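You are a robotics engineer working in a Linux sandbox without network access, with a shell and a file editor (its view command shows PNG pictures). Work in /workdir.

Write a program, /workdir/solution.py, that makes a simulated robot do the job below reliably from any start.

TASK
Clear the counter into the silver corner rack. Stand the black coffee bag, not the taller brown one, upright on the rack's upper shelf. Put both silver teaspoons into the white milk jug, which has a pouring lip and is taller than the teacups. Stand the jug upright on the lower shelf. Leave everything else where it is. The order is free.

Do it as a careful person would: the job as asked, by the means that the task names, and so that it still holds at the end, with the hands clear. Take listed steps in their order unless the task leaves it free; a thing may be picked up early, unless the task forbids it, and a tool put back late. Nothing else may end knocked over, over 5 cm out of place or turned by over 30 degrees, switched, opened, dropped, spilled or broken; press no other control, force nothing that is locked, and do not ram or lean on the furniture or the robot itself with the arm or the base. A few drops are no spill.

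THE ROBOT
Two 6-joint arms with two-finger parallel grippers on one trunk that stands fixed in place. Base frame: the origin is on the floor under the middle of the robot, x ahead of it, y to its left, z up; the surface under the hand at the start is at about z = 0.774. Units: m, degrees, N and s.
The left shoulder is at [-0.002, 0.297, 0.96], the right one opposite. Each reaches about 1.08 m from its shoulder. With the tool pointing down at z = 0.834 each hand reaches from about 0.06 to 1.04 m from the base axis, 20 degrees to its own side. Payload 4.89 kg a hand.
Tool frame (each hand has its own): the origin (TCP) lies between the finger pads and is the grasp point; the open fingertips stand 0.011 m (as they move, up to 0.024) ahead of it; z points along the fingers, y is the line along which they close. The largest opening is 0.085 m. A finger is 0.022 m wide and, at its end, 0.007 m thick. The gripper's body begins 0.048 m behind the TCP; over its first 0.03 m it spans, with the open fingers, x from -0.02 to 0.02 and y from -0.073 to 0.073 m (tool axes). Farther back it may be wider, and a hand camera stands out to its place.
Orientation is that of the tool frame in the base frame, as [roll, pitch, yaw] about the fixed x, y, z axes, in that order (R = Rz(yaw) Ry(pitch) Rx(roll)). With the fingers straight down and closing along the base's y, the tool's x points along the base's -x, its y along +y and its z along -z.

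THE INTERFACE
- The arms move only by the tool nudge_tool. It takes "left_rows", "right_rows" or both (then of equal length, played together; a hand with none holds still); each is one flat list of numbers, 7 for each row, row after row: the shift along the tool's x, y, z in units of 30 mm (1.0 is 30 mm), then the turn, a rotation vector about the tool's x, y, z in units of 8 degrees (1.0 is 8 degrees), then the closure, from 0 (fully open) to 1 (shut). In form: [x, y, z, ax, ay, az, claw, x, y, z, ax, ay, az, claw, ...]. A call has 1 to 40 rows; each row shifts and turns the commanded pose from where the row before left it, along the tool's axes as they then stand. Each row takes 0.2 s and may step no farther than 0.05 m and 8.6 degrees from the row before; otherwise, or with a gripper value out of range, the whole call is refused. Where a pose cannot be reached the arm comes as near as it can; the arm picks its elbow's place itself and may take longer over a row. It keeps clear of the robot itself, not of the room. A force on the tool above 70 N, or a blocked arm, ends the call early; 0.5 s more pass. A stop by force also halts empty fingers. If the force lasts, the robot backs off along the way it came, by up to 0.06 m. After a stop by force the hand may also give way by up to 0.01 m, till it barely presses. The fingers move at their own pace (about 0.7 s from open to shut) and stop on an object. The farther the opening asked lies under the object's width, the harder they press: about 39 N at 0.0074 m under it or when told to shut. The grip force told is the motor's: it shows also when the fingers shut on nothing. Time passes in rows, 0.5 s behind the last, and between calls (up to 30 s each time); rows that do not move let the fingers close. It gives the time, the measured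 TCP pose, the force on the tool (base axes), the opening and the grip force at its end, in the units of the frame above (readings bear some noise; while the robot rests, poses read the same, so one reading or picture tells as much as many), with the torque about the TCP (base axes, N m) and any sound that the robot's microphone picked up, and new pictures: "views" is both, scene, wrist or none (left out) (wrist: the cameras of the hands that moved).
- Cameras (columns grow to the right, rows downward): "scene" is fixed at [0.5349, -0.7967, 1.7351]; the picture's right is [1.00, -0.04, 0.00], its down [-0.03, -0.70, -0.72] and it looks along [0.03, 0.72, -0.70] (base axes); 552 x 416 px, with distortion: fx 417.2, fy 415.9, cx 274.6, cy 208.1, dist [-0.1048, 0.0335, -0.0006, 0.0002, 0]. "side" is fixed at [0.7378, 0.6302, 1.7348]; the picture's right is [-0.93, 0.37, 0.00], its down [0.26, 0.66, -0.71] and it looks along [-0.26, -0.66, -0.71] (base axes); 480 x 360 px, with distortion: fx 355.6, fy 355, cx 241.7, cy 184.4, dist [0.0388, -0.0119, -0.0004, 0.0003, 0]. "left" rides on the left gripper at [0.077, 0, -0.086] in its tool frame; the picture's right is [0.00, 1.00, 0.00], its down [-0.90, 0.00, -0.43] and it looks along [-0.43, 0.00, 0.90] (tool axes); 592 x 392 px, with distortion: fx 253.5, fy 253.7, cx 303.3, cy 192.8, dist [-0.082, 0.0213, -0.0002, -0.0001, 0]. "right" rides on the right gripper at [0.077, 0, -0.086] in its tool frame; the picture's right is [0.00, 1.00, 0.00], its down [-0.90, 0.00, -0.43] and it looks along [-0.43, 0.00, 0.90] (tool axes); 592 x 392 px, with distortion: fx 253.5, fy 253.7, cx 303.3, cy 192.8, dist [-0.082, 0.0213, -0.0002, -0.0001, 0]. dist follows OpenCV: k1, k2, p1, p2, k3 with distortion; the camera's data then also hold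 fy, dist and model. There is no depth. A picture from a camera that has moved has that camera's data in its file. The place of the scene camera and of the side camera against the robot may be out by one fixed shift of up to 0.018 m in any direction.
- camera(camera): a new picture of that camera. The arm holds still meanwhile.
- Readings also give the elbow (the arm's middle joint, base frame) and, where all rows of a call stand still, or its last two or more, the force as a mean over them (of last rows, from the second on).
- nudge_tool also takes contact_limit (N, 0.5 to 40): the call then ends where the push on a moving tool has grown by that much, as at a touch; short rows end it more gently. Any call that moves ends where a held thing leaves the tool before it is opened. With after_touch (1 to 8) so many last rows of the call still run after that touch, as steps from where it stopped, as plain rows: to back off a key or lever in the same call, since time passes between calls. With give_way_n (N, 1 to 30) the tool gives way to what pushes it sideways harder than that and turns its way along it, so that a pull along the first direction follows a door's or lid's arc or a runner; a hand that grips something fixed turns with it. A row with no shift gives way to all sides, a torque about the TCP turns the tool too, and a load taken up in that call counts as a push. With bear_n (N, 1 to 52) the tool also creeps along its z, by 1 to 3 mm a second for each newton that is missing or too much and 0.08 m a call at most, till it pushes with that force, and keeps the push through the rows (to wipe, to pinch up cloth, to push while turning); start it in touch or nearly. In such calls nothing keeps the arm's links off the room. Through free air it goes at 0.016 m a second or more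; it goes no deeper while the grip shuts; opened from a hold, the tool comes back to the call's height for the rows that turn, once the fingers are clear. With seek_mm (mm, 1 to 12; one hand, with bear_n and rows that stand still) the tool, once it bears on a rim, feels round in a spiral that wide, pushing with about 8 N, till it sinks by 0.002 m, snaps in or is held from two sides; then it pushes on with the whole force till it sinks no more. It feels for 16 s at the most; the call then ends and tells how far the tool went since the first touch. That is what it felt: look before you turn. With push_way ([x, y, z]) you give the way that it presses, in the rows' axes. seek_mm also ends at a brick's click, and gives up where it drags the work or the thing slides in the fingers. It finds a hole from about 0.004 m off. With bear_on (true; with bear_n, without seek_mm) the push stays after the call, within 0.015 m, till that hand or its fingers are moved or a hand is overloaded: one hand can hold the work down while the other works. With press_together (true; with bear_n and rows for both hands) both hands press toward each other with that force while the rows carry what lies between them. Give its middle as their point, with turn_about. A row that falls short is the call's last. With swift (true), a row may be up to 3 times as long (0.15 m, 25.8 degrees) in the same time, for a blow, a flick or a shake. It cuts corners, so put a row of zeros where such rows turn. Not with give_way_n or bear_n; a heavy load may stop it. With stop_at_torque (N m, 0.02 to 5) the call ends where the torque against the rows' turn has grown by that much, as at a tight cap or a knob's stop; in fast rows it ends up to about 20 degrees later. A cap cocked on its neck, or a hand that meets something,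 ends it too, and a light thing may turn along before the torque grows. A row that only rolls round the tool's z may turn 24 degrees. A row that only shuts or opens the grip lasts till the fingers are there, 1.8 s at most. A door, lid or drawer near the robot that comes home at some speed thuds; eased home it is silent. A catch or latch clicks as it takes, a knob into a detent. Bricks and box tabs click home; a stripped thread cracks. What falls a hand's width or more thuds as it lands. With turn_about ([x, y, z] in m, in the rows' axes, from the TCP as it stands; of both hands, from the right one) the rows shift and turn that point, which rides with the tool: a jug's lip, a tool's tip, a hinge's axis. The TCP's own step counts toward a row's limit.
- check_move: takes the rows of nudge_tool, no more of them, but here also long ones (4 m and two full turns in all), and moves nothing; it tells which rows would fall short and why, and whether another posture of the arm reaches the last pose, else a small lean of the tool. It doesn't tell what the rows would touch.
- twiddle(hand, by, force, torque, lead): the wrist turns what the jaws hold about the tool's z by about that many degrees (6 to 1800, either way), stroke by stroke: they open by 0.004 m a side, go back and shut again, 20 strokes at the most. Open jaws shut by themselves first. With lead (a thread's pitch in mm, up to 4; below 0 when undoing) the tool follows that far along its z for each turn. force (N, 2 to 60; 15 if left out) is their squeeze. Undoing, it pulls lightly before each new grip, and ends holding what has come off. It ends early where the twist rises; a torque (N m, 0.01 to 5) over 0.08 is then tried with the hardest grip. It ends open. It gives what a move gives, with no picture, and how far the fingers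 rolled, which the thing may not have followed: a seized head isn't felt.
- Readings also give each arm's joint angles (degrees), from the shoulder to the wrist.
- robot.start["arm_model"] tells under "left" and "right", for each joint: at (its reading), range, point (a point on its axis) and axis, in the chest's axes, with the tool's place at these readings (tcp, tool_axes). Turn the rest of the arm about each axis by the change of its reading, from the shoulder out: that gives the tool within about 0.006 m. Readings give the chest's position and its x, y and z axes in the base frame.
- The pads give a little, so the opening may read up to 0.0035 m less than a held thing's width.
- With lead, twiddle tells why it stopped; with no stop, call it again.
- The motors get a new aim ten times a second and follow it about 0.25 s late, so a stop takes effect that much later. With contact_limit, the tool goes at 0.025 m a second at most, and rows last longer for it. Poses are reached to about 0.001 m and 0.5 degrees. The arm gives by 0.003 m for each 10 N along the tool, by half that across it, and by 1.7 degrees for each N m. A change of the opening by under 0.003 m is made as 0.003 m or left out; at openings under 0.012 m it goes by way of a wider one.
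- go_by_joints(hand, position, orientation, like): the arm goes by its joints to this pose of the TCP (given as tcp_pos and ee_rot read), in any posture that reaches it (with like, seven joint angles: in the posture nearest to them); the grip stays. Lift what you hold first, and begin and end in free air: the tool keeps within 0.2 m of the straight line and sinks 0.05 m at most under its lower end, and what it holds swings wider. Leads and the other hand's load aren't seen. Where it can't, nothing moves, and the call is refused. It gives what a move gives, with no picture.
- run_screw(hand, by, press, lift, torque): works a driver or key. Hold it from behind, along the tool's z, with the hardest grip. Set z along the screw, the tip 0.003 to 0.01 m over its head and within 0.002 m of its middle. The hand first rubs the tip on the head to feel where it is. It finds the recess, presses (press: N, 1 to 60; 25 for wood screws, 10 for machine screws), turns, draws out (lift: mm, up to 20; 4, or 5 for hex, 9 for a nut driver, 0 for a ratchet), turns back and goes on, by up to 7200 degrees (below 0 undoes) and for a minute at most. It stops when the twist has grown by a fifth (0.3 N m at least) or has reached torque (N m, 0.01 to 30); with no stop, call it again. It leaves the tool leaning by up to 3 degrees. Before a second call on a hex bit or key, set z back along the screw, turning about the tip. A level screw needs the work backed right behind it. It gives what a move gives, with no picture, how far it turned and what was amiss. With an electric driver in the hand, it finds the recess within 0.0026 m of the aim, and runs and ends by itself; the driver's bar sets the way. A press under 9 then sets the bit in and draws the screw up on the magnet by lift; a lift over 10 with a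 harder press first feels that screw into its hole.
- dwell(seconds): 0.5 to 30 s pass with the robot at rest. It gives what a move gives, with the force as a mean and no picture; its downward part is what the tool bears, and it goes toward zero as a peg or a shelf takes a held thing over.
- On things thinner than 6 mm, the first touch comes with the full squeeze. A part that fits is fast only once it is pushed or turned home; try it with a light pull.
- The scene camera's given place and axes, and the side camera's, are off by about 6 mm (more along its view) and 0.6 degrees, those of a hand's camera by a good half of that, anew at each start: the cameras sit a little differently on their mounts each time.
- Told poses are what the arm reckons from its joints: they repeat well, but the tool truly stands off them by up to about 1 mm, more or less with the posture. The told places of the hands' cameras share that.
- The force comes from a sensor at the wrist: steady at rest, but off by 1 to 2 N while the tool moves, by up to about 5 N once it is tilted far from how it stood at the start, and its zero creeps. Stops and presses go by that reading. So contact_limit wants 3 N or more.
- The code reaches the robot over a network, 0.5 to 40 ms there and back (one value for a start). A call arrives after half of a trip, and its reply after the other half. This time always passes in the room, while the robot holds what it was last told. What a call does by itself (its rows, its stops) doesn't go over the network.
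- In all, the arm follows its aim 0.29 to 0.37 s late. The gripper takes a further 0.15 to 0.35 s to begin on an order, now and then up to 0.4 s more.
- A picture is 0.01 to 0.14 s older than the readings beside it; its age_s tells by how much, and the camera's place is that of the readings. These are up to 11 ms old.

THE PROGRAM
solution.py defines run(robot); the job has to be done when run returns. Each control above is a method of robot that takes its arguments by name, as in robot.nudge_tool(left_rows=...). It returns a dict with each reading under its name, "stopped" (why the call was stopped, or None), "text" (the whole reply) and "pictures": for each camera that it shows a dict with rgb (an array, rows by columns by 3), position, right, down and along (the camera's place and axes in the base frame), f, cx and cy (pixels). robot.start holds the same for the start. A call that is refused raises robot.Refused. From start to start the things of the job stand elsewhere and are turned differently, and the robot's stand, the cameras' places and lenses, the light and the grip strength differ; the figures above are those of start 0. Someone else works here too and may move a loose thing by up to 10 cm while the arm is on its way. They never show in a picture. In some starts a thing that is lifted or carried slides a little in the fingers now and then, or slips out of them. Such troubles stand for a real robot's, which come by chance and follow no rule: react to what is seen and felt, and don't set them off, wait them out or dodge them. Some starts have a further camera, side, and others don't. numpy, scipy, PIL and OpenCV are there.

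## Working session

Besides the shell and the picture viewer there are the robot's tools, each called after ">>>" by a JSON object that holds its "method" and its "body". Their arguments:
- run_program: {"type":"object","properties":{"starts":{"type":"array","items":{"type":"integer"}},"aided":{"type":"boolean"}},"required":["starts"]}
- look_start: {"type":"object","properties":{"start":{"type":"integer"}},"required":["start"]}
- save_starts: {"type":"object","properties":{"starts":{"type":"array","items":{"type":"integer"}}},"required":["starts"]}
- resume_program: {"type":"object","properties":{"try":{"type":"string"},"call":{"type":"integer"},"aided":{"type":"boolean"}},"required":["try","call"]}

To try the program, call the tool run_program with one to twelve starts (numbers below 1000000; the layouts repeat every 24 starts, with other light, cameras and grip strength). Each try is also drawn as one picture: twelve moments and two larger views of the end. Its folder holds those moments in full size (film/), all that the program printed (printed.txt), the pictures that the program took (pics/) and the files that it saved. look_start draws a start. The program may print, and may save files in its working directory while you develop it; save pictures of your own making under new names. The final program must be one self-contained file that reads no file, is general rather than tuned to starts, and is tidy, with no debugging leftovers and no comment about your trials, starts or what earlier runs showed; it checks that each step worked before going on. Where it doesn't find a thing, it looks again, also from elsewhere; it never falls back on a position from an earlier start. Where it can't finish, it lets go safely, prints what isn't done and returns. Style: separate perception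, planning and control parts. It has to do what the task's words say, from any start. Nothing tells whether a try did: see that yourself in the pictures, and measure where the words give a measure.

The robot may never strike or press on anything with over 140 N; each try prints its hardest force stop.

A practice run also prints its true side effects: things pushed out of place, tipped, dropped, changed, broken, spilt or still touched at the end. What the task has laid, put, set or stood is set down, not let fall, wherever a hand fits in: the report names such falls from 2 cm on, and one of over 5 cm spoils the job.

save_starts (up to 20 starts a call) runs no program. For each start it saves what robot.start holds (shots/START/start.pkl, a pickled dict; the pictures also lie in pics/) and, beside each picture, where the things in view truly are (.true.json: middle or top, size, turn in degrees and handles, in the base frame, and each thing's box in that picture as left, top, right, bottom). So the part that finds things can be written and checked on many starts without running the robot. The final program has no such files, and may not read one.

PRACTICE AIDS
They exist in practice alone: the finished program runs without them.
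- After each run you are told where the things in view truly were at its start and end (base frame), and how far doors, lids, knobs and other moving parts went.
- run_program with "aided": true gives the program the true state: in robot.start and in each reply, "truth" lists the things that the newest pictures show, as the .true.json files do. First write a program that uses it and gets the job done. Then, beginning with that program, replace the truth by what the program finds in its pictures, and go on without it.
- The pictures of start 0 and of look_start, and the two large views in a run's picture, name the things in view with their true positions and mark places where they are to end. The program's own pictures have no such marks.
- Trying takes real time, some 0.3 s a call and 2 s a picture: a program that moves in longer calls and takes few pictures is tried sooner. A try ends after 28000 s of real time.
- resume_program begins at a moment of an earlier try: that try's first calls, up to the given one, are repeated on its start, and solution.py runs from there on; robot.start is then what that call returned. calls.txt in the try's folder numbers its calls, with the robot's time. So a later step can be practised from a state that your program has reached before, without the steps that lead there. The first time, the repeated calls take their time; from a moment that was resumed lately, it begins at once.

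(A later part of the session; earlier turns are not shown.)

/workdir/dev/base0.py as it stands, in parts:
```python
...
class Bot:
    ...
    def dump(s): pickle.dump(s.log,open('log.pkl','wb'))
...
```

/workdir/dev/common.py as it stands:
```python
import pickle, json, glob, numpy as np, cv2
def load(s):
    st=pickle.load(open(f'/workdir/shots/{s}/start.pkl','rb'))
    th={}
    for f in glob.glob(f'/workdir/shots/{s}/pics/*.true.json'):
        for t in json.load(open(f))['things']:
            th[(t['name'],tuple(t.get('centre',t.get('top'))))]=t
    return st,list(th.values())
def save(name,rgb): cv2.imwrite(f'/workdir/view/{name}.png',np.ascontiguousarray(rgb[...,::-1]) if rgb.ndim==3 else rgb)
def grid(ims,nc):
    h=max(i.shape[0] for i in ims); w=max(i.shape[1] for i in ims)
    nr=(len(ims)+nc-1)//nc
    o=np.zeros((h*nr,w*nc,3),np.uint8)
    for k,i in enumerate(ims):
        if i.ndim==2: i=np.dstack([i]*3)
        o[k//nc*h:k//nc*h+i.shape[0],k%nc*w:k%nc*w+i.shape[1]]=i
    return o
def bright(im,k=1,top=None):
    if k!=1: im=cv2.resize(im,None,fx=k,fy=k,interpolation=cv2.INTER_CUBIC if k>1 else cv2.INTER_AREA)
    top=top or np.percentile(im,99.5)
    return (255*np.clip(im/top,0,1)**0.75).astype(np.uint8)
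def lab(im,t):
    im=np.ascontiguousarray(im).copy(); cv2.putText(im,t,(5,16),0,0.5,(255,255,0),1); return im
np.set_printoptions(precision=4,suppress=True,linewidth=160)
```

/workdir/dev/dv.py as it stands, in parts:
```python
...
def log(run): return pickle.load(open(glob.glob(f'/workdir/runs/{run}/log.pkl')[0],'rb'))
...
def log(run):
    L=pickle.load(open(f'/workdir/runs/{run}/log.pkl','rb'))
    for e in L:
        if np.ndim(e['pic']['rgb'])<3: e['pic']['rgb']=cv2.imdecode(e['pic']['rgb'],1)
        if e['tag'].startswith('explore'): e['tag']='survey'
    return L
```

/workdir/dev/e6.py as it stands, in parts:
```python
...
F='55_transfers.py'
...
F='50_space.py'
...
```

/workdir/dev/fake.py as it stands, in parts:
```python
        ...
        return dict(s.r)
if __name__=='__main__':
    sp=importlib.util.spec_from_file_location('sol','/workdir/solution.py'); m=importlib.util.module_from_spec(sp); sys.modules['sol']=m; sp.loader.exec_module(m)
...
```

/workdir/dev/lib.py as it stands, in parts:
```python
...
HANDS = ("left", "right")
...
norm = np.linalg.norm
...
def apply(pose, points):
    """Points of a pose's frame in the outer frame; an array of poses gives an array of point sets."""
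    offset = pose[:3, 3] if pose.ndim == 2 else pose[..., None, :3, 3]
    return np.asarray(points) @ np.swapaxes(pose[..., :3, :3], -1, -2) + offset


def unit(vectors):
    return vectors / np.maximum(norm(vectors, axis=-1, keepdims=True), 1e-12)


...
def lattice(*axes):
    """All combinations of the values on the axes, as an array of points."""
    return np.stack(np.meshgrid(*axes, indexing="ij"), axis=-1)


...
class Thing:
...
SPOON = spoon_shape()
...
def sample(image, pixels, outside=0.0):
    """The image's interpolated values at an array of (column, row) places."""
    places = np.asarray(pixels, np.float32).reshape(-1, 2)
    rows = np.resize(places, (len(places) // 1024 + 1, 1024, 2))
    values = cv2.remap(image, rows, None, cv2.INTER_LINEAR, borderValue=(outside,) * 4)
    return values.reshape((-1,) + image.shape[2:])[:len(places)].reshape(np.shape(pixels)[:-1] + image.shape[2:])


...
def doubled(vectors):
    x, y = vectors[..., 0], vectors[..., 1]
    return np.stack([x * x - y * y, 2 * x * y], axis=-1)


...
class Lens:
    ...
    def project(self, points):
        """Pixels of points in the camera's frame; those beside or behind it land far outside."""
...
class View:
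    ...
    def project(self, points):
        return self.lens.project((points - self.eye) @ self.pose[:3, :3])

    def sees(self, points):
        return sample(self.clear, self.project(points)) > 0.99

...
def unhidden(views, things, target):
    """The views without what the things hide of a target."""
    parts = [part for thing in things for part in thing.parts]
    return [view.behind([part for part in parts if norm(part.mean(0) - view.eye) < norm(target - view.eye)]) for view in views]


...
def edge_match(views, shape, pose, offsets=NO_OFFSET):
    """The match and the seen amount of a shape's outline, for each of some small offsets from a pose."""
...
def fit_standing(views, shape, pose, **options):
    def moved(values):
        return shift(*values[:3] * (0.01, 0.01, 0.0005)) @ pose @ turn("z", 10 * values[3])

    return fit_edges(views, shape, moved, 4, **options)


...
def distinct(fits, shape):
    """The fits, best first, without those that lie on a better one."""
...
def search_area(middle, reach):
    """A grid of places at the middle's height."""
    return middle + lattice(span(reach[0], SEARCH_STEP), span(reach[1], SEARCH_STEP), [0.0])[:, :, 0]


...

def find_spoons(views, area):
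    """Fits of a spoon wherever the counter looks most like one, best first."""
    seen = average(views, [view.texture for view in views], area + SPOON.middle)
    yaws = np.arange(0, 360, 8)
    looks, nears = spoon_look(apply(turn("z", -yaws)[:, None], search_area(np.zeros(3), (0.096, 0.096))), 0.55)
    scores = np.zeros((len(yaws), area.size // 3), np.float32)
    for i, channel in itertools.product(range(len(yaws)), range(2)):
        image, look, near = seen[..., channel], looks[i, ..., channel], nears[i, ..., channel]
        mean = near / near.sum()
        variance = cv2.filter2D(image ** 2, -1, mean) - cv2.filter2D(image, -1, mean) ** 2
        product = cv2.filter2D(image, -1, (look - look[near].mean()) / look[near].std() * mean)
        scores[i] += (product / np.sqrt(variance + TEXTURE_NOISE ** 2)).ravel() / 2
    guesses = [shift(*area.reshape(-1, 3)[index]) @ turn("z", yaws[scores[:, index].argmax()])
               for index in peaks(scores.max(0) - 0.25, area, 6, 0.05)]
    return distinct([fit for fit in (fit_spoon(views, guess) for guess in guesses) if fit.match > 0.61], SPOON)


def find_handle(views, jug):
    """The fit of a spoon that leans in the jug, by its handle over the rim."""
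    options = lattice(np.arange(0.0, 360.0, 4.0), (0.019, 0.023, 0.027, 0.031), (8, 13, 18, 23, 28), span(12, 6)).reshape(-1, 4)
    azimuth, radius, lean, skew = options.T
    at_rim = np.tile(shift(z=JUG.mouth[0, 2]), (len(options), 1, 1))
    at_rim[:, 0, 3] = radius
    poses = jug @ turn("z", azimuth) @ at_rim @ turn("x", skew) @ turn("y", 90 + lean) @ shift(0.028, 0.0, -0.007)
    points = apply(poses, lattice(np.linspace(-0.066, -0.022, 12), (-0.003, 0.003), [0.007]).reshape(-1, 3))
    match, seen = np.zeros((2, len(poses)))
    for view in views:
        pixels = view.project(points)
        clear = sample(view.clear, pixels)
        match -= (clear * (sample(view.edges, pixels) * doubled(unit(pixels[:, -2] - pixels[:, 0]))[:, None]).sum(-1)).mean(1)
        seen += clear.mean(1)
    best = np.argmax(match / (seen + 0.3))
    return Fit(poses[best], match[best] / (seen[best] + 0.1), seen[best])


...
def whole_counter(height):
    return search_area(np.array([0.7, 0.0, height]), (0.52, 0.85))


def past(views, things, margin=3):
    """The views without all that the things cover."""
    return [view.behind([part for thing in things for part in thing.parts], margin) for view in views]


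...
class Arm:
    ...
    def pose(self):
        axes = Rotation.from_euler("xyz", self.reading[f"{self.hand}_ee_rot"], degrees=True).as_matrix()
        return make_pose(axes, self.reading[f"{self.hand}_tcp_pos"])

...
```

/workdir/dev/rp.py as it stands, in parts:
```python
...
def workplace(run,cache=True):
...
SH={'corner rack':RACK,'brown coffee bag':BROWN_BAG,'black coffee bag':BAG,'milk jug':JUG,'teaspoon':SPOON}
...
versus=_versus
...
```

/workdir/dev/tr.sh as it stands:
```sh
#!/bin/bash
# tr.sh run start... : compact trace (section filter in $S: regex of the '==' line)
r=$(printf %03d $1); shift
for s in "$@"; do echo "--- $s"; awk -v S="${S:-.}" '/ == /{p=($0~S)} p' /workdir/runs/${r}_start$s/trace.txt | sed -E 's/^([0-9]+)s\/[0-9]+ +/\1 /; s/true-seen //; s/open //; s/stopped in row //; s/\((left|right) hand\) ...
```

```bash
cd /workdir/dev; cat sheet.py; python sheet.py 38_132:85,86,87,88; ./tr.sh 38 129 | tail -60 | cut -c1-170
```

```text
"""sheet.py run:i,j run:k ... [-k scale] [-c cols]: logged pictures side by side"""
import sys
from dv import *
a=sys.argv[1:]; k=1; c=2
if '-k' in a: i=a.index('-k'); k=float(a[i+1]); del a[i:i+2]
if '-c' in a: i=a.index('-c'); c=int(a[i+1]); del a[i:i+2]
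ims=[]
for s in a:
    run,ids=s.split(':'); n,st=run.split('_'); L=log(f'{int(n):03d}_start{st}')
    ims+=[lab(bright(L[int(i)]['pic']['rgb'],k),f"{run} #{i} {L[int(i)]['tag']}") for i in ids.split(',')]
save('sheet',grid(ims,c))
625 plan left 7.5 [0.09 -0 -1 ]
625 delivery (([0.314, -0.141, 0.85 ]), -28, 3)
646 #95 spoon 0.52/0.9 moved 3 [1 -0 -1] yaw -2 tilt 13/0
648 #96 spoon 0.49/0.9 moved 1 [2 -0 -1] yaw -2 tilt 13/0
650 #97 spoon 0.46/0.9 moved 1 [1 0 -1] yaw -2 tilt 13/0
652 #98 spoon 0.29/1.0 moved 2 [2 -1 -1] yaw -1 tilt 13/0
652 TROUBLE it is not where it was expected in take
671 #101 find_spoons ['0.63/3.0 [0.57 -0.033 0.775] 169']
671 plan right 11.3 [0 -0.24 -0.97]
671 plan left 7.4 [0.09 -0 -1 ]
671 delivery (([0.318, -0.137, 0.85 ]), -68, 3)
682 #102 spoon 0.45/0.9 moved 1 [2 0 -1] yaw 3 tilt 18/0
684 #103 spoon 0.44/0.9 moved 0 [2 0 -1] yaw 3 tilt 18/0
686 #104 spoon 0.42/0.9 moved 0 [2 0 -1] yaw 3 tilt 18/0
688 #105 spoon 0.31/0.9 moved 1 [2 1 -1] yaw 0 tilt 18/0
688 TROUBLE it is not where it was expected in take
710 #108 find_spoons []
753 #118 find_spoons []
753 TROUBLE it is nowhere to be seen in relocate
772 #121 find_spoons []
816 #131 find_spoons []
816 TROUBLE it is nowhere to be seen in relocate
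833 #134 find_spoons []
877 #144 find_spoons []
877 TROUBLE it is nowhere to be seen in relocate
895 #147 find_spoons []
936 #157 find_spoons []
936 TROUBLE it is nowhere to be seen in relocate
955 #160 find_spoons []
1001 #170 find_spoons []
1001 TROUBLE it is nowhere to be seen in relocate
1020 #173 find_spoons []
1063 #183 find_spoons []
1063 TROUBLE it is nowhere to be seen in relocate
1082 #186 find_spoons []
1123 #196 find_spoons []
1123 TROUBLE it is nowhere to be seen in relocate
1141 #199 find_spoons []
1186 #209 find_spoons []
1186 TROUBLE it is nowhere to be seen in relocate
1204 #212 find_spoons []
1248 #222 find_spoons []
1248 TROUBLE it is nowhere to be seen in relocate
1266 #225 find_spoons []
1308 #235 find_spoons []
1308 TROUBLE it is nowhere to be seen in relocate
1308 TROUBLE it is nowhere to be seen in 
1326 #238 find_jugs ['0.63/3.0 [0.321 -0.144 0.775] -177']
1326 plan right 6.0 [0.61 -0.61 -0.5 ]
1326 delivery (([0.795, -0.075, 0.789]), 88, 3)
1341 #239 jug 0.52/1.0 moved 2 [-1 0 -1] yaw -1
1343 #240 jug 0.59/1.0 moved 1 [-0 0 -2] yaw -0
1345 #241 jug 0.55/1.0 moved 1 [1 -1 -2] yaw -0
1347 #242 jug 0.48/0.6 moved 2 [-1 1 -2] yaw 0
1349 delivery (([0.795, -0.075, 0.789]), 88, 3)
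1368 #244 held 0.53/0.9 [8 -0 -0 -0 -0 0] [1 -0 -2.] yaw 0 tilt 1/1
1384 stop 14 touch[-1.0, -1.2, 0.4] 0.066
1384 down dz 1.1 0.066
1390 #246 jug 0.48/1.6 moved 2 [1 1 -2] yaw -0
1404 end
```

View /workdir/view/sheet.png

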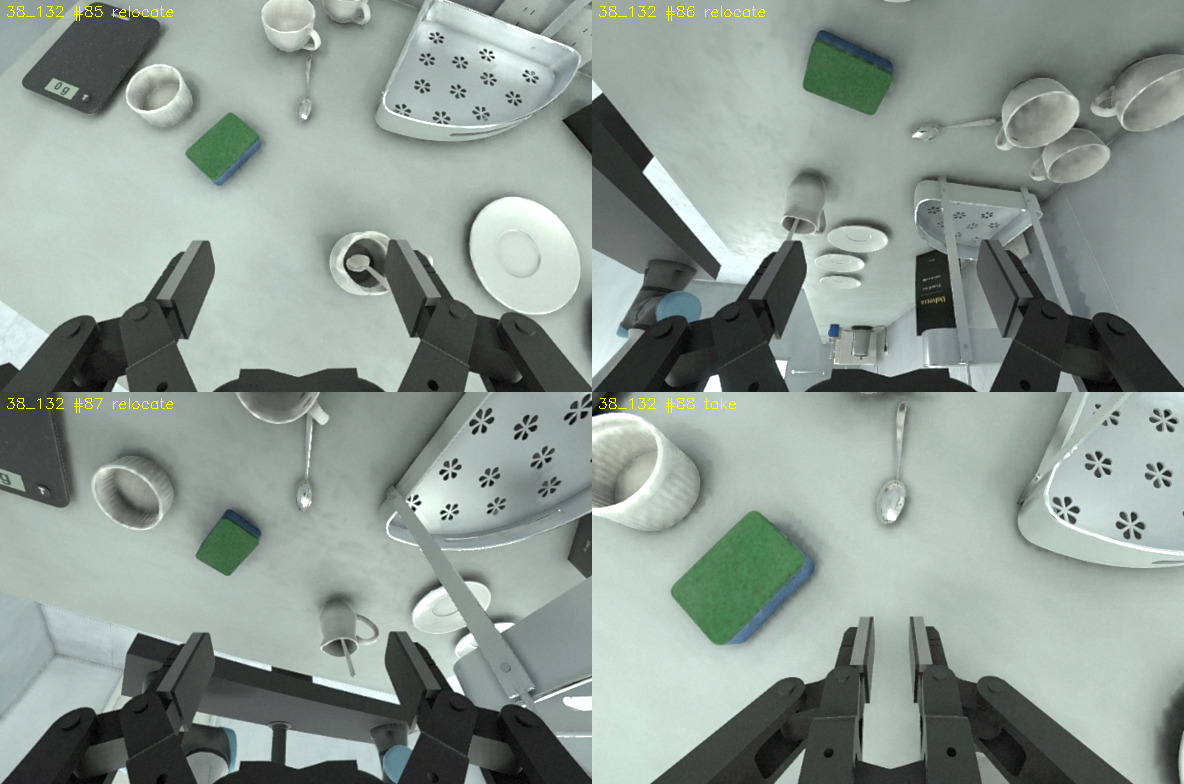

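```bash
cd /workdir/dev; sed -n '/^def _versus/,/^def /p' tracing.py | head -30; grep -n "def take_inventory" -A32 parts/36_room.py; grep -n "def whole_counter" -A5 parts/36_room.py; grep -n "def past" -A22 parts/*.py | cut -d- -f3- | head -50; grep -n "SPOON" parts/20_shapes.py; ls ../runs | tr '\n' ' ' | tail -c 900
```

```text
def _versus(shape,pose):
    c=[t for t in _S['truth'] or [] if t['name']==shape.name.replace('black ','') and t.get('size',[0]*3)[2]<.25]
    if not c: return ''
    m=apply(pose,(.018,0,.05) if 'jug' in shape.name else shape.middle); t=min(c,key=lambda t:norm(t['centre']-m))
    return f"true-seen {np.round((t['centre']-m)@pose[:3,:3]*1000)} yaw {wrap(bearing(_true_pose(t)[:3,0])-bearing(pose[:3,0])):.0f} tilt {t.get('tilt')}/{tilt(pose):.0f}"+(f" top {t['top_z']-pose[2,3]:.3f}" if 'top_z' in t else '')
class _Robot:
    def __init__(s,r): s.r=r
    def __getattr__(s,n):
        f=getattr(s.r,n)
        if n not in('camera','nudge_tool','dwell'): return f
        def g(**k):
            r=f(**k); _S['time']=r.get('time',_S['time'])
            if n=='camera':
                _S['truth']=(_S['truth'] or [] if _S.get('last')=='camera' else [])+(r.get('truth') or [])
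            _S['last']=n
            if n=='nudge_tool' and r['stopped']:
                h='left' if 'left_rows' in k else 'right'; _say('     stop',r['stopped'][:90],r[h+'_ft_force'],r[h+'_opening'])
            snd=[l for l in r['text'].split('\n') if 'sound' in l or 'heard' in l]
            if snd: _say('     SOUND',snd)
            return r
        return g
def _wrap(owner,name,after):
34:def take_inventory(views):
35-    found = Inventory()
36-    rack = find_rack(views)
37-    if rack is None:
38-        return found
39-    found.rack, area = Thing(RACK, rack), whole_counter(rack[2, 3])
40-
41-    def best(shape, fits):
42-        return Thing(shape, fits[0].pose) if fits else None
43-
44-    found.bag = best(BAG, find_bags(past(views, found.things), area))
45-    found.brown_bag = best(BROWN_BAG, find_bags(past(views, found.things), area, BROWN_BAG))
46-    if found.bag:
47-        others = [thing for thing in found.things if thing is not found.bag]
48-        found.bag.pose = track_bag(unhidden(views, others, found.bag.middle), found.bag.pose).pose
49-    found.jug = best(JUG, find_jugs(past(views, found.things), area))
50-    found.spoons = [Thing(SPOON, fit.pose) for fit in find_spoons(past(views, found.things), area)[:2]]
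51-    return found
52-
53-
54-def find_wall(views, rack):
55-    """The wall behind the rack, by the shadow along its foot: a pose whose x axis points into it."""
56-    depths = np.arange(RACK_CORNER[0], 0.35, 0.002)
57-    lines = apply(rack, lattice(depths, span(1.0, 0.01), [0.0])[:, :, 0])
58-    shade = ndimage.gaussian_filter1d(average(views, [view.texture for view in views], lines)[..., 0].mean(1), 5.0)
59-    climb = 0.009   # the shadow climbs the wall, which makes it seem farther off
60-    return rack @ shift(max(depths[0], depths[shade.argmin()] - climb) if shade.min() < -0.08 else depths[0])
61-
62-
63-def map_clutter(views, found):
64-    """The distance field of whatever else stands on the counter, and the spots with bare counter all round.
65-
66-    A thing's height is where the edges of all views come to lie on one another.
25:def whole_counter(height):
26-    return search_area(np.array([0.7, 0.0, height]), (0.52, 0.85))
27-
28-
29-def past(views, things, margin=3):
30-    """The views without all that the things cover."""
parts/36_room.py:29:def past(views, things, margin=3):
    """The views without all that the things cover."""
    return [view.behind([part for thing in things for part in thing.parts], margin) for view in views]


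def take_inventory(views):
    found = Inventory()
    rack = find_rack(views)
    if rack is None:
        return found
    found.rack, area = Thing(RACK, rack), whole_counter(rack[2, 3])

    def best(shape, fits):
        return Thing(shape, fits[0].pose) if fits else None

    found.bag = best(BAG, find_bags(past(views, found.things), area))
    found.brown_bag = best(BROWN_BAG, find_bags(past(views, found.things), area, BROWN_BAG))
    if found.bag:
        others = [thing for thing in found.things if thing is not found.bag]
        found.bag.pose = track_bag(unhidden(views, others, found.bag.middle), found.bag.pose).pose
    found.jug = best(JUG, find_jugs(past(views, found.things), area))
    found.spoons = [Thing(SPOON, fit.pose) for fit in find_spoons(past(views, found.things), area)[:2]]
    return found
148:SPOON = spoon_shape()
149:SPOON_END = (-0.07, 0.0, 0.002)
rt7 016_start7 017_start7 018_start20 019_start20 020_start7 021_start7 022_start7 023_start0 023_start10 023_start14 023_start15 023_start17 023_start18 023_start22 023_start4 023_start6 023_start7 024_start7 025_start20 026_start3 027_start1 027_start13 027_start2 027_start20 027_start21 027_start3 027_start5 027_start7 027_start8 027_start9 028_start100 028_start102 028_start106 028_start107 028_start108 028_start110 028_start111 028_start112 028_start96 028_start97 029_start100 030_start100 031_start100 032_start100 033_start21 034_start7 035_start100 035_start104 035_start107 035_start113 035_start114 035_start115 035_start117 035_start118 035_start119 035_start121 036_start118 037_start120 037_start123 037_start124 037_start126 037_start130 037_start132 037_start135 037_start139 038_start125 038_start127 038_start129 038_start130 038_start132 038_start134 038_start135 038_start139 
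```

```bash
cd /workdir/dev; grep -n "def spoon_shape" -A16 parts/20_shapes.py; sed -n '/^class View/,/^def outline/p' parts/30_pictures.py | head -120
```

```text
111:def spoon_shape():
112-    """The bowl points along +x."""
113-    stem = [(-0.070, 0.0036, 0.002), (-0.045, 0.0038, 0.0045), (-0.02, 0.0034, 0.008), (0.005, 0.0024, 0.012),
114-            (0.020, 0.0022, 0.013), (0.029, 0.0045, 0.011)]
115-    oval = ring(1.0, 0.0, 20)
116-    bowl = np.vstack([oval * (0.0220, 0.0145, 0.0) + (0.048, 0.0, 0.008), oval * (0.008, 0.005, 0.0) + (0.047, 0.0, 0.0)])
117-    return Shape("teaspoon", [bowl] + loft([box([x], (-w, w), (z - 0.001, z + 0.001)) for x, w, z in stem]))
118-
119-
120-# The rack's frame has its origin on the counter under the middle of the shelves, with the
121-# straight sides towards +x (the wall) and +y.
122-SHELF_HEIGHTS = {"lower": 0.0135, "upper": 0.2635}
123-RACK_CORNER = np.array([0.105, 0.105])
124-RACK_RADIUS = 0.259
125-RIM_HEIGHT = 0.044
126-# The middles of the flowers that are punched into each shelf.
127-FLOWERS = np.array([(-110.8, 71.2), (-47.7, 57.8), (12.5, 68.3), (70.2, 68.9), (-92.2, 9.3), (-27.0, -0.1),
class View:
    """A picture with its camera's pose, and these maps of it:

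    clear: 1 where nothing known hides what is looked for;
    grey: the brightness relative to the counter and the walls, whose colour is white;
    slope: the brightness gradient;
    edges: its direction as a doubled angle, of length 0 where it is smooth and 1 on a clear edge;
    texture: how much lighter it is than its surroundings (-1 to 1), and how busy (0 to 1);
    plain: 1 on wide, smooth and light surfaces.
    """

    def __init__(self, rgb, lens, pose):
        self.rgb, self.lens, self.pose = np.asarray(rgb), lens, pose
        rgb = np.float32(rgb)
        self.clear = np.ones(rgb.shape[:2], np.float32)
        grey = rgb.mean(2)
        low, high = np.percentile(grey[::4, ::4], (50, 85))
        self.white = np.maximum(rgb[(grey >= low) & (grey <= high)].mean(0), 1e-3)
        self.grey = (rgb / self.white).mean(2)
        self.slope = gradient(self.grey, 0.8)
        steepness = norm(self.slope, axis=2, keepdims=True)
        grain = np.median(steepness[self.grey > 0.7])
        self.edges = blur(doubled(self.slope) / (steepness ** 2 + (0.01 + 2 * grain) ** 2), 0.8)
        around = cv2.medianBlur(np.clip(self.grey * 150, 1, 255).astype(np.uint8), 61).astype(np.float32) / 150
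        self.texture = np.dstack([np.tanh((blur(self.grey, 0.6) - around) / (0.1 + 0.1 * around)), np.minimum(steepness / 0.1, 1)])
        smooth = (norm(gradient(self.grey, 1.3), axis=2) < 0.006 + 1.2 * grain) & (blur(self.grey, 1.5) > 0.55)
        self.plain = cv2.dilate(large_patches(cv2.morphologyEx(np.float32(smooth), cv2.MORPH_OPEN, disc(3)), 1200), disc(3))

    @property
    def eye(self):
        return self.pose[:3, 3]

    def project(self, points):
        return self.lens.project((points - self.eye) @ self.pose[:3, :3])

    def sees(self, points):
        return sample(self.clear, self.project(points)) > 0.99

    def cover(self, parts):
        """The mask of what convex parts, given in the base frame, cover."""
        mask = np.zeros(self.grey.shape, np.uint8)
        for part in parts:
            ahead = part[(part - self.eye) @ self.pose[:3, 2] > 0.01]
            if len(ahead) > 2:
                hull = cv2.convexHull(np.round(self.project(ahead) * 16).astype(np.int32))
                cv2.fillConvexPoly(mask, hull, 1, shift=4)
        return mask

    def behind(self, parts, margin=3):
        """This view without what the convex parts hide."""
        view = copy.copy(self)
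        view.clear = self.clear * (cv2.dilate(self.cover(parts), disc(margin)) == 0)
        return view

    def no_finer_than(self, size, target):
        """This view, shrunk until a pixel covers at least that size at the target."""
        if norm(target - self.eye) / self.lens.focal[0] >= size or len(self.grey) < 150:
            return self
        lens = replace(self.lens, focal=self.lens.focal / 2, centre=self.lens.centre / 2)
        view = View(cv2.pyrDown(np.float32(self.rgb)), lens, self.pose)
        view.clear = cv2.erode(self.clear, disc(2))[::2, ::2].copy()
        return view.no_finer_than(size, target)


def unhidden(views, things, target):
    """The views without what the things hide of a target."""
    parts = [part for thing in things for part in thing.parts]
    return [view.behind([part for part in parts if norm(part.mean(0) - view.eye) < norm(target - view.eye)]) for view in views]


@dataclass
class Outline:
    """Places where a thing shows an edge in one view."""
    points: np.ndarray    # in the thing's frame
    normals: np.ndarray   # outward, in the picture

    def __getitem__(self, keep):
        return Outline(self.points[keep], self.normals[keep])


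def trace(view, pose, corners, spacing):
    """Evenly spaced points round a convex part's silhouette, their normals, and its sides as lines."""
    pixels = view.project(apply(pose, corners))
    hull = cv2.convexHull(pixels.astype(np.float32), returnPoints=False)[:, 0]
    hull = np.r_[hull, hull[0]]
    sides = np.diff(pixels[hull], axis=0)
    normals = unit(sides)[:, ::-1] * (1, -1)
    ends = np.r_[0.0, np.cumsum(norm(sides, axis=1) + 1e-9)]
    along = np.arange(spacing / 2, ends[-1], max(spacing, ends[-1] / 400))
    side = np.searchsorted(ends, along) - 1
    share = ((along - ends[side]) / np.diff(ends)[side])[:, None]
    points = corners[hull[side]] * (1 - share) + corners[hull[side + 1]] * share
    return points, normals[side], np.c_[normals, -(normals * pixels[hull[:-1]]).sum(1)]


def outline(view, shape, pose, spacing=2.5):
```

```bash
cd /workdir/dev; cat > t59.py <<'EOF'
from rp import *
import glob,re
src=open('lib.py').read(); s=src[src.index('def find_spoons'):src.index('def find_handle')].replace('0.61','0.38').replace('find_spoons','cands').replace('area, 6, 0.05','area, 8, 0.03'); exec(s)
def stem_match(views,poses):
    pts=lattice(np.linspace(-0.06,0.02,17),(-0.003,0.003),[0.0]).reshape(-1,3); pts[:,2]=np.interp(pts[:,0],(-.07,.005,.02),(.002,.012,.013))
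    points=apply(poses,pts); match,seen=np.zeros((2,len(poses)))
    for view in views:
        pixels=view.project(points); clear=sample(view.clear,pixels)
        match-=(clear*(sample(view.edges,pixels)*doubled(unit(pixels[:,-2]-pixels[:,0]))[:,None]).sum(-1)).mean(1); seen+=clear.mean(1)
    return match/(seen+.1)
def groups(W):
    g=[]
    for i,e in enumerate(W.log):
        ok=e['cam'] in HANDS and (e['tag'] in('survey','start') and e.get('what') in(None,'','teaspoon') or e['tag'] in('relocate','search') and e['what']=='teaspoon')
        if ok and (not g or (W.log[g[-1]]['tag']==e['tag'] or i<12) and (e['tag'] not in('relocate','search') or len(g)<3)): g.append(i)
        else:
            if len(g)>1: yield g
            g=[i] if ok else []
    if len(g)>1: yield g
if __name__=='__main__':
  out=[]
  for r in sorted(glob.glob('../runs/0[23][578]_start*'))[int(sys.argv[1])::2]:
    r=r.split('/')[-1]
    if r.startswith('025'): continue
    W=workplace(r)
    for g in list(groups(W))[:6]:
        e=W.log[g[-1]]; V=[view(W,i) for i in g]; _S['truth']=T=[t for i in g for t in W.log[i]['truth'] or []]
        if g[0]<12: th=[t for t in W.found.things if t.shape is not SPOON]
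        else: th=[Thing(SH[n],p) for n,p in e['things'] if n in SH and n!='teaspoon']
        if len(g)>3: V=past(V,th); A=whole_counter(W.scene.counter)
        else: m=np.r_[e['expect'][:2,3],W.scene.counter]; V=unhidden(V,th,m); A=search_area(m,(.2,.2))
        for f in cands(V,A):
            p=fit_standing(V,SPOON,f.pose); sp=[t for t in T if t['name']=='teaspoon']
            d=min([norm((t['centre']-apply(p.pose,SPOON.middle))) for t in sp]+[9])
            out.append((r,g[-1],len(g),d,f.match,p.match,stem_match(V,p.pose[None])[0],stem_match(V,f.pose[None])[0],f.seen,versus(SPOON,p.pose)))
    pickle.dump(out,open(f'/tmp/c59_{sys.argv[1]}.pkl','wb'))
EOF
export OMP_NUM_THREADS=1; (timeout 570 python t59.py 0 > /tmp/a0 2>&1 &  timeout 570 python t59.py 1 > /tmp/a1 2>&1; wait); tail -5 /tmp/a0 /tmp/a1; python -c "
import pickle
o=sum((pickle.load(open(f'/tmp/c59_{i}.pkl','rb')) for i in (0,1)),[]); print(len(o),sorted({x[0] for x in o}))"
```

```text
tail: option used in invalid context -- 5
Traceback (most recent call last):
  File "<string>", line 3, in <module>
    o=sum((pickle.load(open(f'/tmp/c59_{i}.pkl','rb')) for i in (0,1)),[]); print(len(o),sorted({x[0] for x in o}))
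  File "<string>", line 3, in <genexpr>
    o=sum((pickle.load(open(f'/tmp/c59_{i}.pkl','rb')) for i in (0,1)),[]); print(len(o),sorted({x[0] for x in o}))
                       ~~~~^^^^^^^^^^^^^^^^^^^^^^^^^^
FileNotFoundError: [Errno 2] No such file or directory: '/tmp/c59_0.pkl'
```

```bash
cat /tmp/a0 /tmp/a1 | tail -30; cd /workdir/dev; python -c "
from dv import *
L=log('038_start132'); print([(i,e['tag'],e['cam'][0],e.get('what')) for i,e in enumerate(L)][:16], L[0].keys())"
```

```text
Traceback (most recent call last):
  File "/workdir/dev/t59.py", line 27, in <module>
    e=W.log[g[-1]]; V=[view(W,i) for i in g]; _S['truth']=T=[t for i in g for t in W.log[i]['truth'] or []]
                                              ^^
NameError: name '_S' is not defined
Traceback (most recent call last):
  File "/workdir/dev/t59.py", line 27, in <module>
    e=W.log[g[-1]]; V=[view(W,i) for i in g]; _S['truth']=T=[t for i in g for t in W.log[i]['truth'] or []]
                                              ^^
NameError: name '_S' is not defined
[(0, 'survey', 'l', None), (1, 'survey', 'r', None), (2, 'survey', 'l', None), (3, 'survey', 'l', None), (4, 'survey', 'l', None), (5, 'survey', 'l', None), (6, 'survey', 'l', None), (7, 'survey', 'r', None), (8, 'survey', 'r', None), (9, 'survey', 'r', None), (10, 'survey', 'r', None), (11, 'survey', 'r', None), (12, 'take', 'r', 'teaspoon'), (13, 'take', 'r', 'teaspoon'), (14, 'take', 'r', 'teaspoon'), (15, 'take', 'r', 'teaspoon')] dict_keys(['tag', 'what', 'cam', 'pic', 'truth', 'arms', 'expect', 'things'])
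```

```bash
cd /workdir/dev; sed -i 's/^import glob,re/import glob,re\nfrom rp import _S/' t59.py; export OMP_NUM_THREADS=1; (timeout 570 python t59.py 0 > /tmp/a0 2>&1 &  timeout 570 python t59.py 1 > /tmp/a1 2>&1; wait); cat /tmp/a0 /tmp/a1 | tail; python -c "
import pickle
o=sum((pickle.load(open(f'/tmp/c59_{i}.pkl','rb')) for i in (0,1)),[]); print(len(o),len({x[0] for x in o}),max(x[0] for x in o))"
```

```text
241 46 038_start139
```

```bash
cd /workdir/dev; cat > t60.py <<'EOF'
import pickle,numpy as np
o=sum((pickle.load(open(f'/tmp/c59_{i}.pkl','rb')) for i in (0,1)),[])
T=[x for x in o if x[3]<.015]; F=[x for x in o if x[3]>=.015]; print(len(T),len(F))
f=lambda x:print(x[0][1:3]+'_'+x[0][9:],x[1],x[2],'d %.3f ncc %.2f edge %.2f stem %.2f %.2f seen %.1f'%x[3:9],x[9][9:])
print('true lowest ncc'); [f(x) for x in sorted(T,key=lambda x:x[4])[:14]]
print('true lowest stem'); [f(x) for x in sorted(T,key=lambda x:x[7])[:6]]
print('true lowest edge'); [f(x) for x in sorted(T,key=lambda x:x[5])[:4]]
print('false highest ncc'); [f(x) for x in sorted(F,key=lambda x:-x[4])[:10]]
print('false highest edge'); [f(x) for x in sorted(F,key=lambda x:-x[5])[:10]]
EOF
python t60.py
```

```text
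153 88
true lowest ncc
37_130 82 3 d 0.004 ncc 0.56 edge 0.37 stem 0.49 0.48 seen 3.0  [ 3. -2.  0.] yaw -1 tilt 176/0
38_129 101 3 d 0.001 ncc 0.62 edge 0.52 stem 0.66 0.63 seen 3.0  [-0. -1. -1.] yaw -3 tilt 13/0
37_132 83 3 d 0.002 ncc 0.63 edge 0.43 stem 0.46 0.49 seen 3.0  [ 2. -0. -1.] yaw -2 tilt 13/0
38_129 101 3 d 0.001 ncc 0.63 edge 0.51 stem 0.64 0.64 seen 3.0  [-0.  0. -1.] yaw 2 tilt 18/0
37_130 82 3 d 0.004 ncc 0.64 edge 0.50 stem 0.57 0.57 seen 2.2  [-4. -1. -0.] yaw -3 tilt 3/0
35_121 32 3 d 0.007 ncc 0.65 edge 0.37 stem 0.57 0.57 seen 3.0  [7. 0. 1.] yaw 2 tilt 176/0
35_121 39 3 d 0.005 ncc 0.67 edge 0.33 stem 0.50 0.50 seen 3.0  [ 5. -1.  1.] yaw -0 tilt 176/0
27_8 11 12 d 0.001 ncc 0.67 edge 0.29 stem 0.36 0.32 seen 6.6  [-0.  1.  1.] yaw -2 tilt 0/0
35_107 35 3 d 0.006 ncc 0.68 edge 0.38 stem 0.52 0.51 seen 3.0  [6. 1. 1.] yaw 4 tilt 176/0
28_100 55 3 d 0.001 ncc 0.70 edge 0.52 stem 0.69 0.68 seen 3.0  [1. 1. 1.] yaw -2 tilt 13/0
28_100 58 3 d 0.003 ncc 0.70 edge 0.48 stem 0.64 0.61 seen 3.0  [3. 1. 1.] yaw -2 tilt 13/0
28_100 52 3 d 0.003 ncc 0.70 edge 0.42 stem 0.52 0.53 seen 3.0  [3. 1. 0.] yaw -2 tilt 13/0
28_102 42 3 d 0.004 ncc 0.71 edge 0.45 stem 0.53 0.49 seen 3.0  [ 2. -3. -2.] yaw 0 tilt 155/0
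27_20 11 12 d 0.001 ncc 0.71 edge 0.30 stem 0.39 0.38 seen 10.3  [ 0. -0. -0.] yaw -1 tilt 0/0
true lowest stem
38_139 11 12 d 0.005 ncc 0.83 edge 0.22 stem 0.28 0.26 seen 4.3  [ 5.  0. -1.] yaw 0 tilt 0/0
37_139 11 12 d 0.004 ncc 0.83 edge 0.22 stem 0.29 0.27 seen 4.3  [ 4.  0. -1.] yaw 1 tilt 0/0
38_135 11 12 d 0.004 ncc 0.81 edge 0.25 stem 0.35 0.31 seen 7.5  [ 4. -0.  2.] yaw 0 tilt 0/0
38_125 11 12 d 0.001 ncc 0.78 edge 0.25 stem 0.32 0.32 seen 7.9  [ 1. -1. -0.] yaw 1 tilt 0/0
27_8 11 12 d 0.001 ncc 0.67 edge 0.29 stem 0.36 0.32 seen 6.6  [-0.  1.  1.] yaw -2 tilt 0/0
37_135 11 12 d 0.003 ncc 0.81 edge 0.27 stem 0.36 0.33 seen 7.5  [ 3. -1.  1.] yaw -0 tilt 0/0
true lowest edge
38_139 11 12 d 0.005 ncc 0.83 edge 0.22 stem 0.28 0.26 seen 4.3  [ 5.  0. -1.] yaw 0 tilt 0/0
37_139 11 12 d 0.004 ncc 0.83 edge 0.22 stem 0.29 0.27 seen 4.3  [ 4.  0. -1.] yaw 1 tilt 0/0
38_135 11 12 d 0.004 ncc 0.81 edge 0.25 stem 0.35 0.31 seen 7.5  [ 4. -0.  2.] yaw 0 tilt 0/0
38_125 11 12 d 0.001 ncc 0.78 edge 0.25 stem 0.32 0.32 seen 7.9  [ 1. -1. -0.] yaw 1 tilt 0/0
false highest ncc
38_132 115 3 d 0.091 ncc 0.67 edge 0.09 stem -0.09 -0.08 seen 3.0  [90. -7. -2.] yaw 171 tilt 150/0
38_132 87 3 d 0.090 ncc 0.67 edge 0.10 stem -0.09 -0.08 seen 3.0  [90. -7. -2.] yaw 170 tilt 150/0
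38_132 94 3 d 0.091 ncc 0.67 edge 0.09 stem -0.10 -0.08 seen 3.0  [91. -7. -2.] yaw 170 tilt 150/0
38_132 108 3 d 0.091 ncc 0.66 edge 0.09 stem -0.09 -0.08 seen 3.0  [91. -7. -2.] yaw 170 tilt 150/0
38_132 101 3 d 0.090 ncc 0.66 edge 0.10 stem -0.09 -0.08 seen 3.0  [90. -7. -2.] yaw 171 tilt 150/0
28_108 25 3 d 0.097 ncc 0.65 edge 0.07 stem -0.04 -0.05 seen 2.6  [ 96. -14.  -1.] yaw 162 tilt 0/0
28_102 11 12 d 0.483 ncc 0.65 edge 0.23 stem 0.29 0.29 seen 4.8  [ 440. -198.   -0.] yaw 13 tilt 0/0
37_126 11 12 d 0.485 ncc 0.63 edge 0.28 stem 0.31 0.30 seen 4.3  [ 437. -209.   -1.] yaw 13 tilt 0/0
38_125 11 12 d 0.530 ncc 0.61 edge -0.04 stem -0.03 -0.07 seen 2.4  [-501. -173.   -0.] yaw 105 tilt 0/0
38_135 11 12 d 0.718 ncc 0.59 edge 0.19 stem 0.23 0.12 seen 1.1  [-580. -423.    2.] yaw 128 tilt 0/0
false highest edge
28_111 11 12 d 0.761 ncc 0.43 edge 0.52 stem 0.60 0.56 seen 0.7  [645. 404.   0.] yaw -53 tilt 0/0
37_132 83 3 d 0.122 ncc 0.43 edge 0.51 stem 0.71 0.70 seen 1.9  [108. -58.  -1.] yaw 69 tilt 13/0
38_129 11 12 d 0.526 ncc 0.50 edge 0.43 stem 0.62 0.61 seen 3.1  [524. -45.  -1.] yaw 84 tilt 0/0
37_139 11 12 d 0.496 ncc 0.44 edge 0.40 stem 0.63 0.61 seen 7.7  [-312. -385.   -1.] yaw 44 tilt 0/0
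38_139 11 12 d 0.497 ncc 0.45 edge 0.40 stem 0.62 0.61 seen 7.5  [-318. -382.   -1.] yaw 43 tilt 0/0
28_110 11 12 d 0.492 ncc 0.52 edge 0.38 stem 0.57 0.55 seen 3.6  [ 377. -317.   -0.] yaw -124 tilt 0/0
38_134 11 12 d 0.495 ncc 0.50 edge 0.33 stem 0.48 0.48 seen 3.8  [ 380. -317.   -1.] yaw -124 tilt 0/0
37_130 82 3 d 0.203 ncc 0.48 edge 0.31 stem 0.31 0.32 seen 2.6  [ -24. -202.   -1.] yaw -60 tilt 3/0
37_135 11 12 d 0.782 ncc 0.56 edge 0.30 stem 0.57 0.57 seen 0.9  [629. 465.   1.] yaw -47 tilt 0/0
28_96 11 12 d 0.609 ncc 0.56 edge 0.29 stem 0.42 0.41 seen 7.5  [ 250. -555.   -0.] yaw -174 tilt 0/0
```

```bash
cd /workdir/dev; cat > t61.py <<'EOF'
from t59 import *
from rp import _S
exec(s.replace('return distinct([fit','return ([fit').replace('], SPOON)','])'))
for r,ends in (('038_start132',(80,87,94)),('038_start129',(94,101,108,121,134))):
  W=workplace(r)
  for end in ends:
    g=[end-2,end-1,end]; e=W.log[end]; V=[view(W,i) for i in g]; _S['truth']=T=[t for i in g for t in W.log[i]['truth'] or []]
    th=[Thing(SH[n],p) for n,p in e['things'] if n in SH and n!='teaspoon']; m=np.r_[e['expect'][:2,3],W.scene.counter]; V=unhidden(V,th,m)
    print(r,end,e['tag'])
    for f in cands(V,search_area(m,(.2,.2))): print('  %.2f edge %.2f stem %.2f'%(f.match,edge_match(V,SPOON,f.pose)[0][0],stem_match(V,f.pose[None])[0]),versus(SPOON,f.pose))
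W=workplace('028_start102'); V=past([view(W,i) for i in range(12)],[t for t in W.found.things if t.shape is not SPOON]); F=find_spoons(V,whole_counter(W.scene.counter)); print([(round(f.match,2),f.pose[:3,3].round(3)) for f in F])
f=F[2]; ims=[]
for v in V:
    if v.sees(f.pose[:3,3][None]).all():
        im=np.ascontiguousarray(v.rgb).copy(); c=v.project(f.pose[:3,3][None])[0]; cv2.circle(im,tuple(c.astype(int).tolist()),40,(255,0,0),1); ims.append(im)
W=workplace('038_start129'); ims=ims[:2]+[W.log[i]['pic']['rgb'] for i in (105,107)]
save('sheet',grid(ims,2))
EOF
export OMP_NUM_THREADS=1; python t61.py
```

```text
038_start132 80 
  0.63 edge 0.04 stem -0.06 true-seen [26. 55. 67.] yaw -48 tilt 72/0
  0.44 edge 0.18 stem 0.17 true-seen [216.  -8.  -2.] yaw 115 tilt 150/0
  0.51 edge 0.19 stem 0.10 true-seen [-51. 138.  67.] yaw 43 tilt 72/0
  0.51 edge 0.13 stem 0.04 true-seen [-146.   48.   -2.] yaw -78 tilt 150/0
  0.54 edge 0.06 stem -0.03 true-seen [ 26. -54.  67.] yaw 86 tilt 72/0
  0.46 edge 0.02 stem -0.03 true-seen [80.  9. -2.] yaw -174 tilt 150/0
  0.56 edge 0.03 stem -0.07 true-seen [52. 55. 67.] yaw -84 tilt 72/0
038_start132 87 relocate
  0.67 edge 0.09 stem -0.08 true-seen [92. -5. -2.] yaw 172 tilt 150/0
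  0.61 edge 0.08 stem -0.02 true-seen [ 86. -29.  -2.] yaw 140 tilt 150/0
  0.57 edge 0.39 stem 0.41 true-seen [-1. -1. -2.] yaw -2 tilt 150/0
  0.56 edge 0.09 stem -0.02 true-seen [  5. -27.  -2.] yaw 30 tilt 150/0
  0.55 edge 0.06 stem -0.03 true-seen [15. 38. -2.] yaw -55 tilt 150/0
  0.51 edge 0.15 stem 0.13 true-seen [  7. 122.  -2.] yaw -167 tilt 150/0
  0.53 edge 0.10 stem 0.05 true-seen [  13. -124.   -2.] yaw 124 tilt 150/0
  0.51 edge 0.15 stem 0.14 true-seen [  3. 121.  -2.] yaw -167 tilt 150/0
038_start132 94 relocate
  0.67 edge 0.08 stem -0.08 true-seen [93. -2. -2.] yaw 174 tilt 150/0
  0.61 edge 0.06 stem -0.03 true-seen [ 83. -31.  -2.] yaw 137 tilt 150/0
  0.58 edge 0.39 stem 0.40 true-seen [-3. -1. -2.] yaw -3 tilt 150/0
  0.56 edge 0.05 stem -0.03 true-seen [16. 39. -2.] yaw -56 tilt 150/0
  0.56 edge 0.09 stem -0.01 true-seen [  5. -27.  -2.] yaw 30 tilt 150/0
  0.51 edge 0.14 stem 0.13 true-seen [  2. 121.  -2.] yaw -166 tilt 150/0
  0.50 edge 0.09 stem 0.03 true-seen [ 46. 121.  -2.] yaw -174 tilt 150/0
  0.53 edge 0.08 stem 0.01 true-seen [  21. -125.   -2.] yaw 127 tilt 150/0
038_start129 94 
  0.46 edge 0.22 stem 0.11 true-seen [189. 209.  -1.] yaw 152 tilt 13/0
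  0.44 edge -0.01 stem -0.06 true-seen [ 82. -11.  -1.] yaw 164 tilt 13/0
  0.48 edge 0.02 stem -0.13 true-seen [258. -48.  -1.] yaw 135 tilt 13/0
  0.41 edge 0.25 stem 0.17 true-seen [ 19. 241.  -1.] yaw -178 tilt 13/0
  0.41 edge 0.18 stem 0.19 true-seen [132.   7.  -1.] yaw 114 tilt 13/0
  0.53 edge 0.03 stem -0.05 true-seen [ 18. 213.  -1.] yaw -113 tilt 13/0
  0.45 edge 0.02 stem -0.06 true-seen [ 77. -29.  -1.] yaw -177 tilt 13/0
  0.42 edge 0.03 stem -0.03 true-seen [84. 16. -1.] yaw -158 tilt 18/0
038_start129 101 relocate
  0.55 edge 0.08 stem -0.07 true-seen [-61. 198.  -1.] yaw -89 tilt 13/0
  0.63 edge 0.50 stem 0.64 true-seen [ 1. -1. -1.] yaw 2 tilt 18/0
  0.54 edge 0.10 stem -0.09 true-seen [  -9. -220.   -1.] yaw 54 tilt 13/0
  0.62 edge 0.48 stem 0.63 true-seen [ 1. -0. -1.] yaw -1 tilt 13/0
  0.44 edge 0.08 stem 0.01 true-seen [-145.  117.   -1.] yaw -60 tilt 13/0
  0.55 edge 0.07 stem -0.02 true-seen [80. 32. -1.] yaw -134 tilt 13/0
  0.51 edge 0.10 stem 0.01 true-seen [ 53. -48.  -1.] yaw 138 tilt 13/0
  0.46 edge 0.08 stem -0.07 true-seen [  88. -218.   -1.] yaw 78 tilt 13/0
038_start129 108 relocate
  0.59 edge 0.47 stem 0.59 true-seen [ 2.  1. -1.] yaw -1 tilt 13/0
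  0.50 edge 0.06 stem -0.00 true-seen [-65. 183.  -1.] yaw -85 tilt 13/0
  0.48 edge 0.05 stem -0.04 true-seen [  81. -206.   -1.] yaw 78 tilt 13/0
  0.52 edge 0.09 stem 0.01 true-seen [61. 58. -1.] yaw -132 tilt 18/0
  0.63 edge 0.51 stem 0.69 true-seen [ 2.  1. -1.] yaw 2 tilt 18/0
  0.50 edge 0.07 stem -0.02 true-seen [ 45. -51.  -1.] yaw 133 tilt 13/0
  0.52 edge 0.08 stem 0.02 true-seen [36. 59. -1.] yaw -108 tilt 18/0
  0.47 edge 0.06 stem 0.02 true-seen [-10.  13.  -1.] yaw -41 tilt 18/0
038_start129 121 relocate
  0.47 edge 0.14 stem -0.02 true-seen [-71. 185.  -1.] yaw -88 tilt 13/0
  0.58 edge 0.44 stem 0.60 true-seen [ 4. -1. -1.] yaw 3 tilt 18/0
  0.51 edge 0.07 stem -0.09 true-seen [  63. -213.   -1.] yaw 68 tilt 13/0
  0.54 edge 0.10 stem -0.01 true-seen [54. 58. -1.] yaw -129 tilt 18/0
  0.59 edge 0.51 stem 0.64 true-seen [ 2. -1. -1.] yaw -1 tilt 13/0
  0.40 edge 0.07 stem 0.01 true-seen [-159.   94.   -1.] yaw -56 tilt 13/0
  0.47 edge 0.05 stem -0.06 true-seen [ -39. -202.   -1.] yaw 43 tilt 13/0
  0.49 edge 0.08 stem 0.04 true-seen [ 50. -48.  -1.] yaw 135 tilt 13/0
038_start129 134 relocate
  0.46 edge 0.15 stem -0.03 true-seen [-68. 185.  -1.] yaw -88 tilt 13/0
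  0.49 edge 0.09 stem -0.08 true-seen [  53. -214.   -1.] yaw 65 tilt 13/0
  0.57 edge 0.47 stem 0.59 true-seen [ 2. -1. -1.] yaw 3 tilt 18/0
  0.54 edge 0.08 stem -0.03 true-seen [59. 58. -1.] yaw -132 tilt 18/0
  0.47 edge 0.06 stem -0.05 true-seen [ -34. -203.   -1.] yaw 44 tilt 13/0
  0.40 edge 0.07 stem -0.00 true-seen [-156.   94.   -1.] yaw -56 tilt 13/0
  0.50 edge 0.10 stem 0.03 true-seen [ 51. -49.  -1.] yaw 136 tilt 13/0
  0.46 edge 0.05 stem -0.11 true-seen [ 14. -29.  -1.] yaw 43 tilt 13/0
[(np.float64(0.84), array([ 0.369, -0.133,  0.782])), (np.float64(0.83), array([0.366, 0.339, 0.782])), (np.float64(0.65), array([ 0.835, -0.245,  0.782]))]
```

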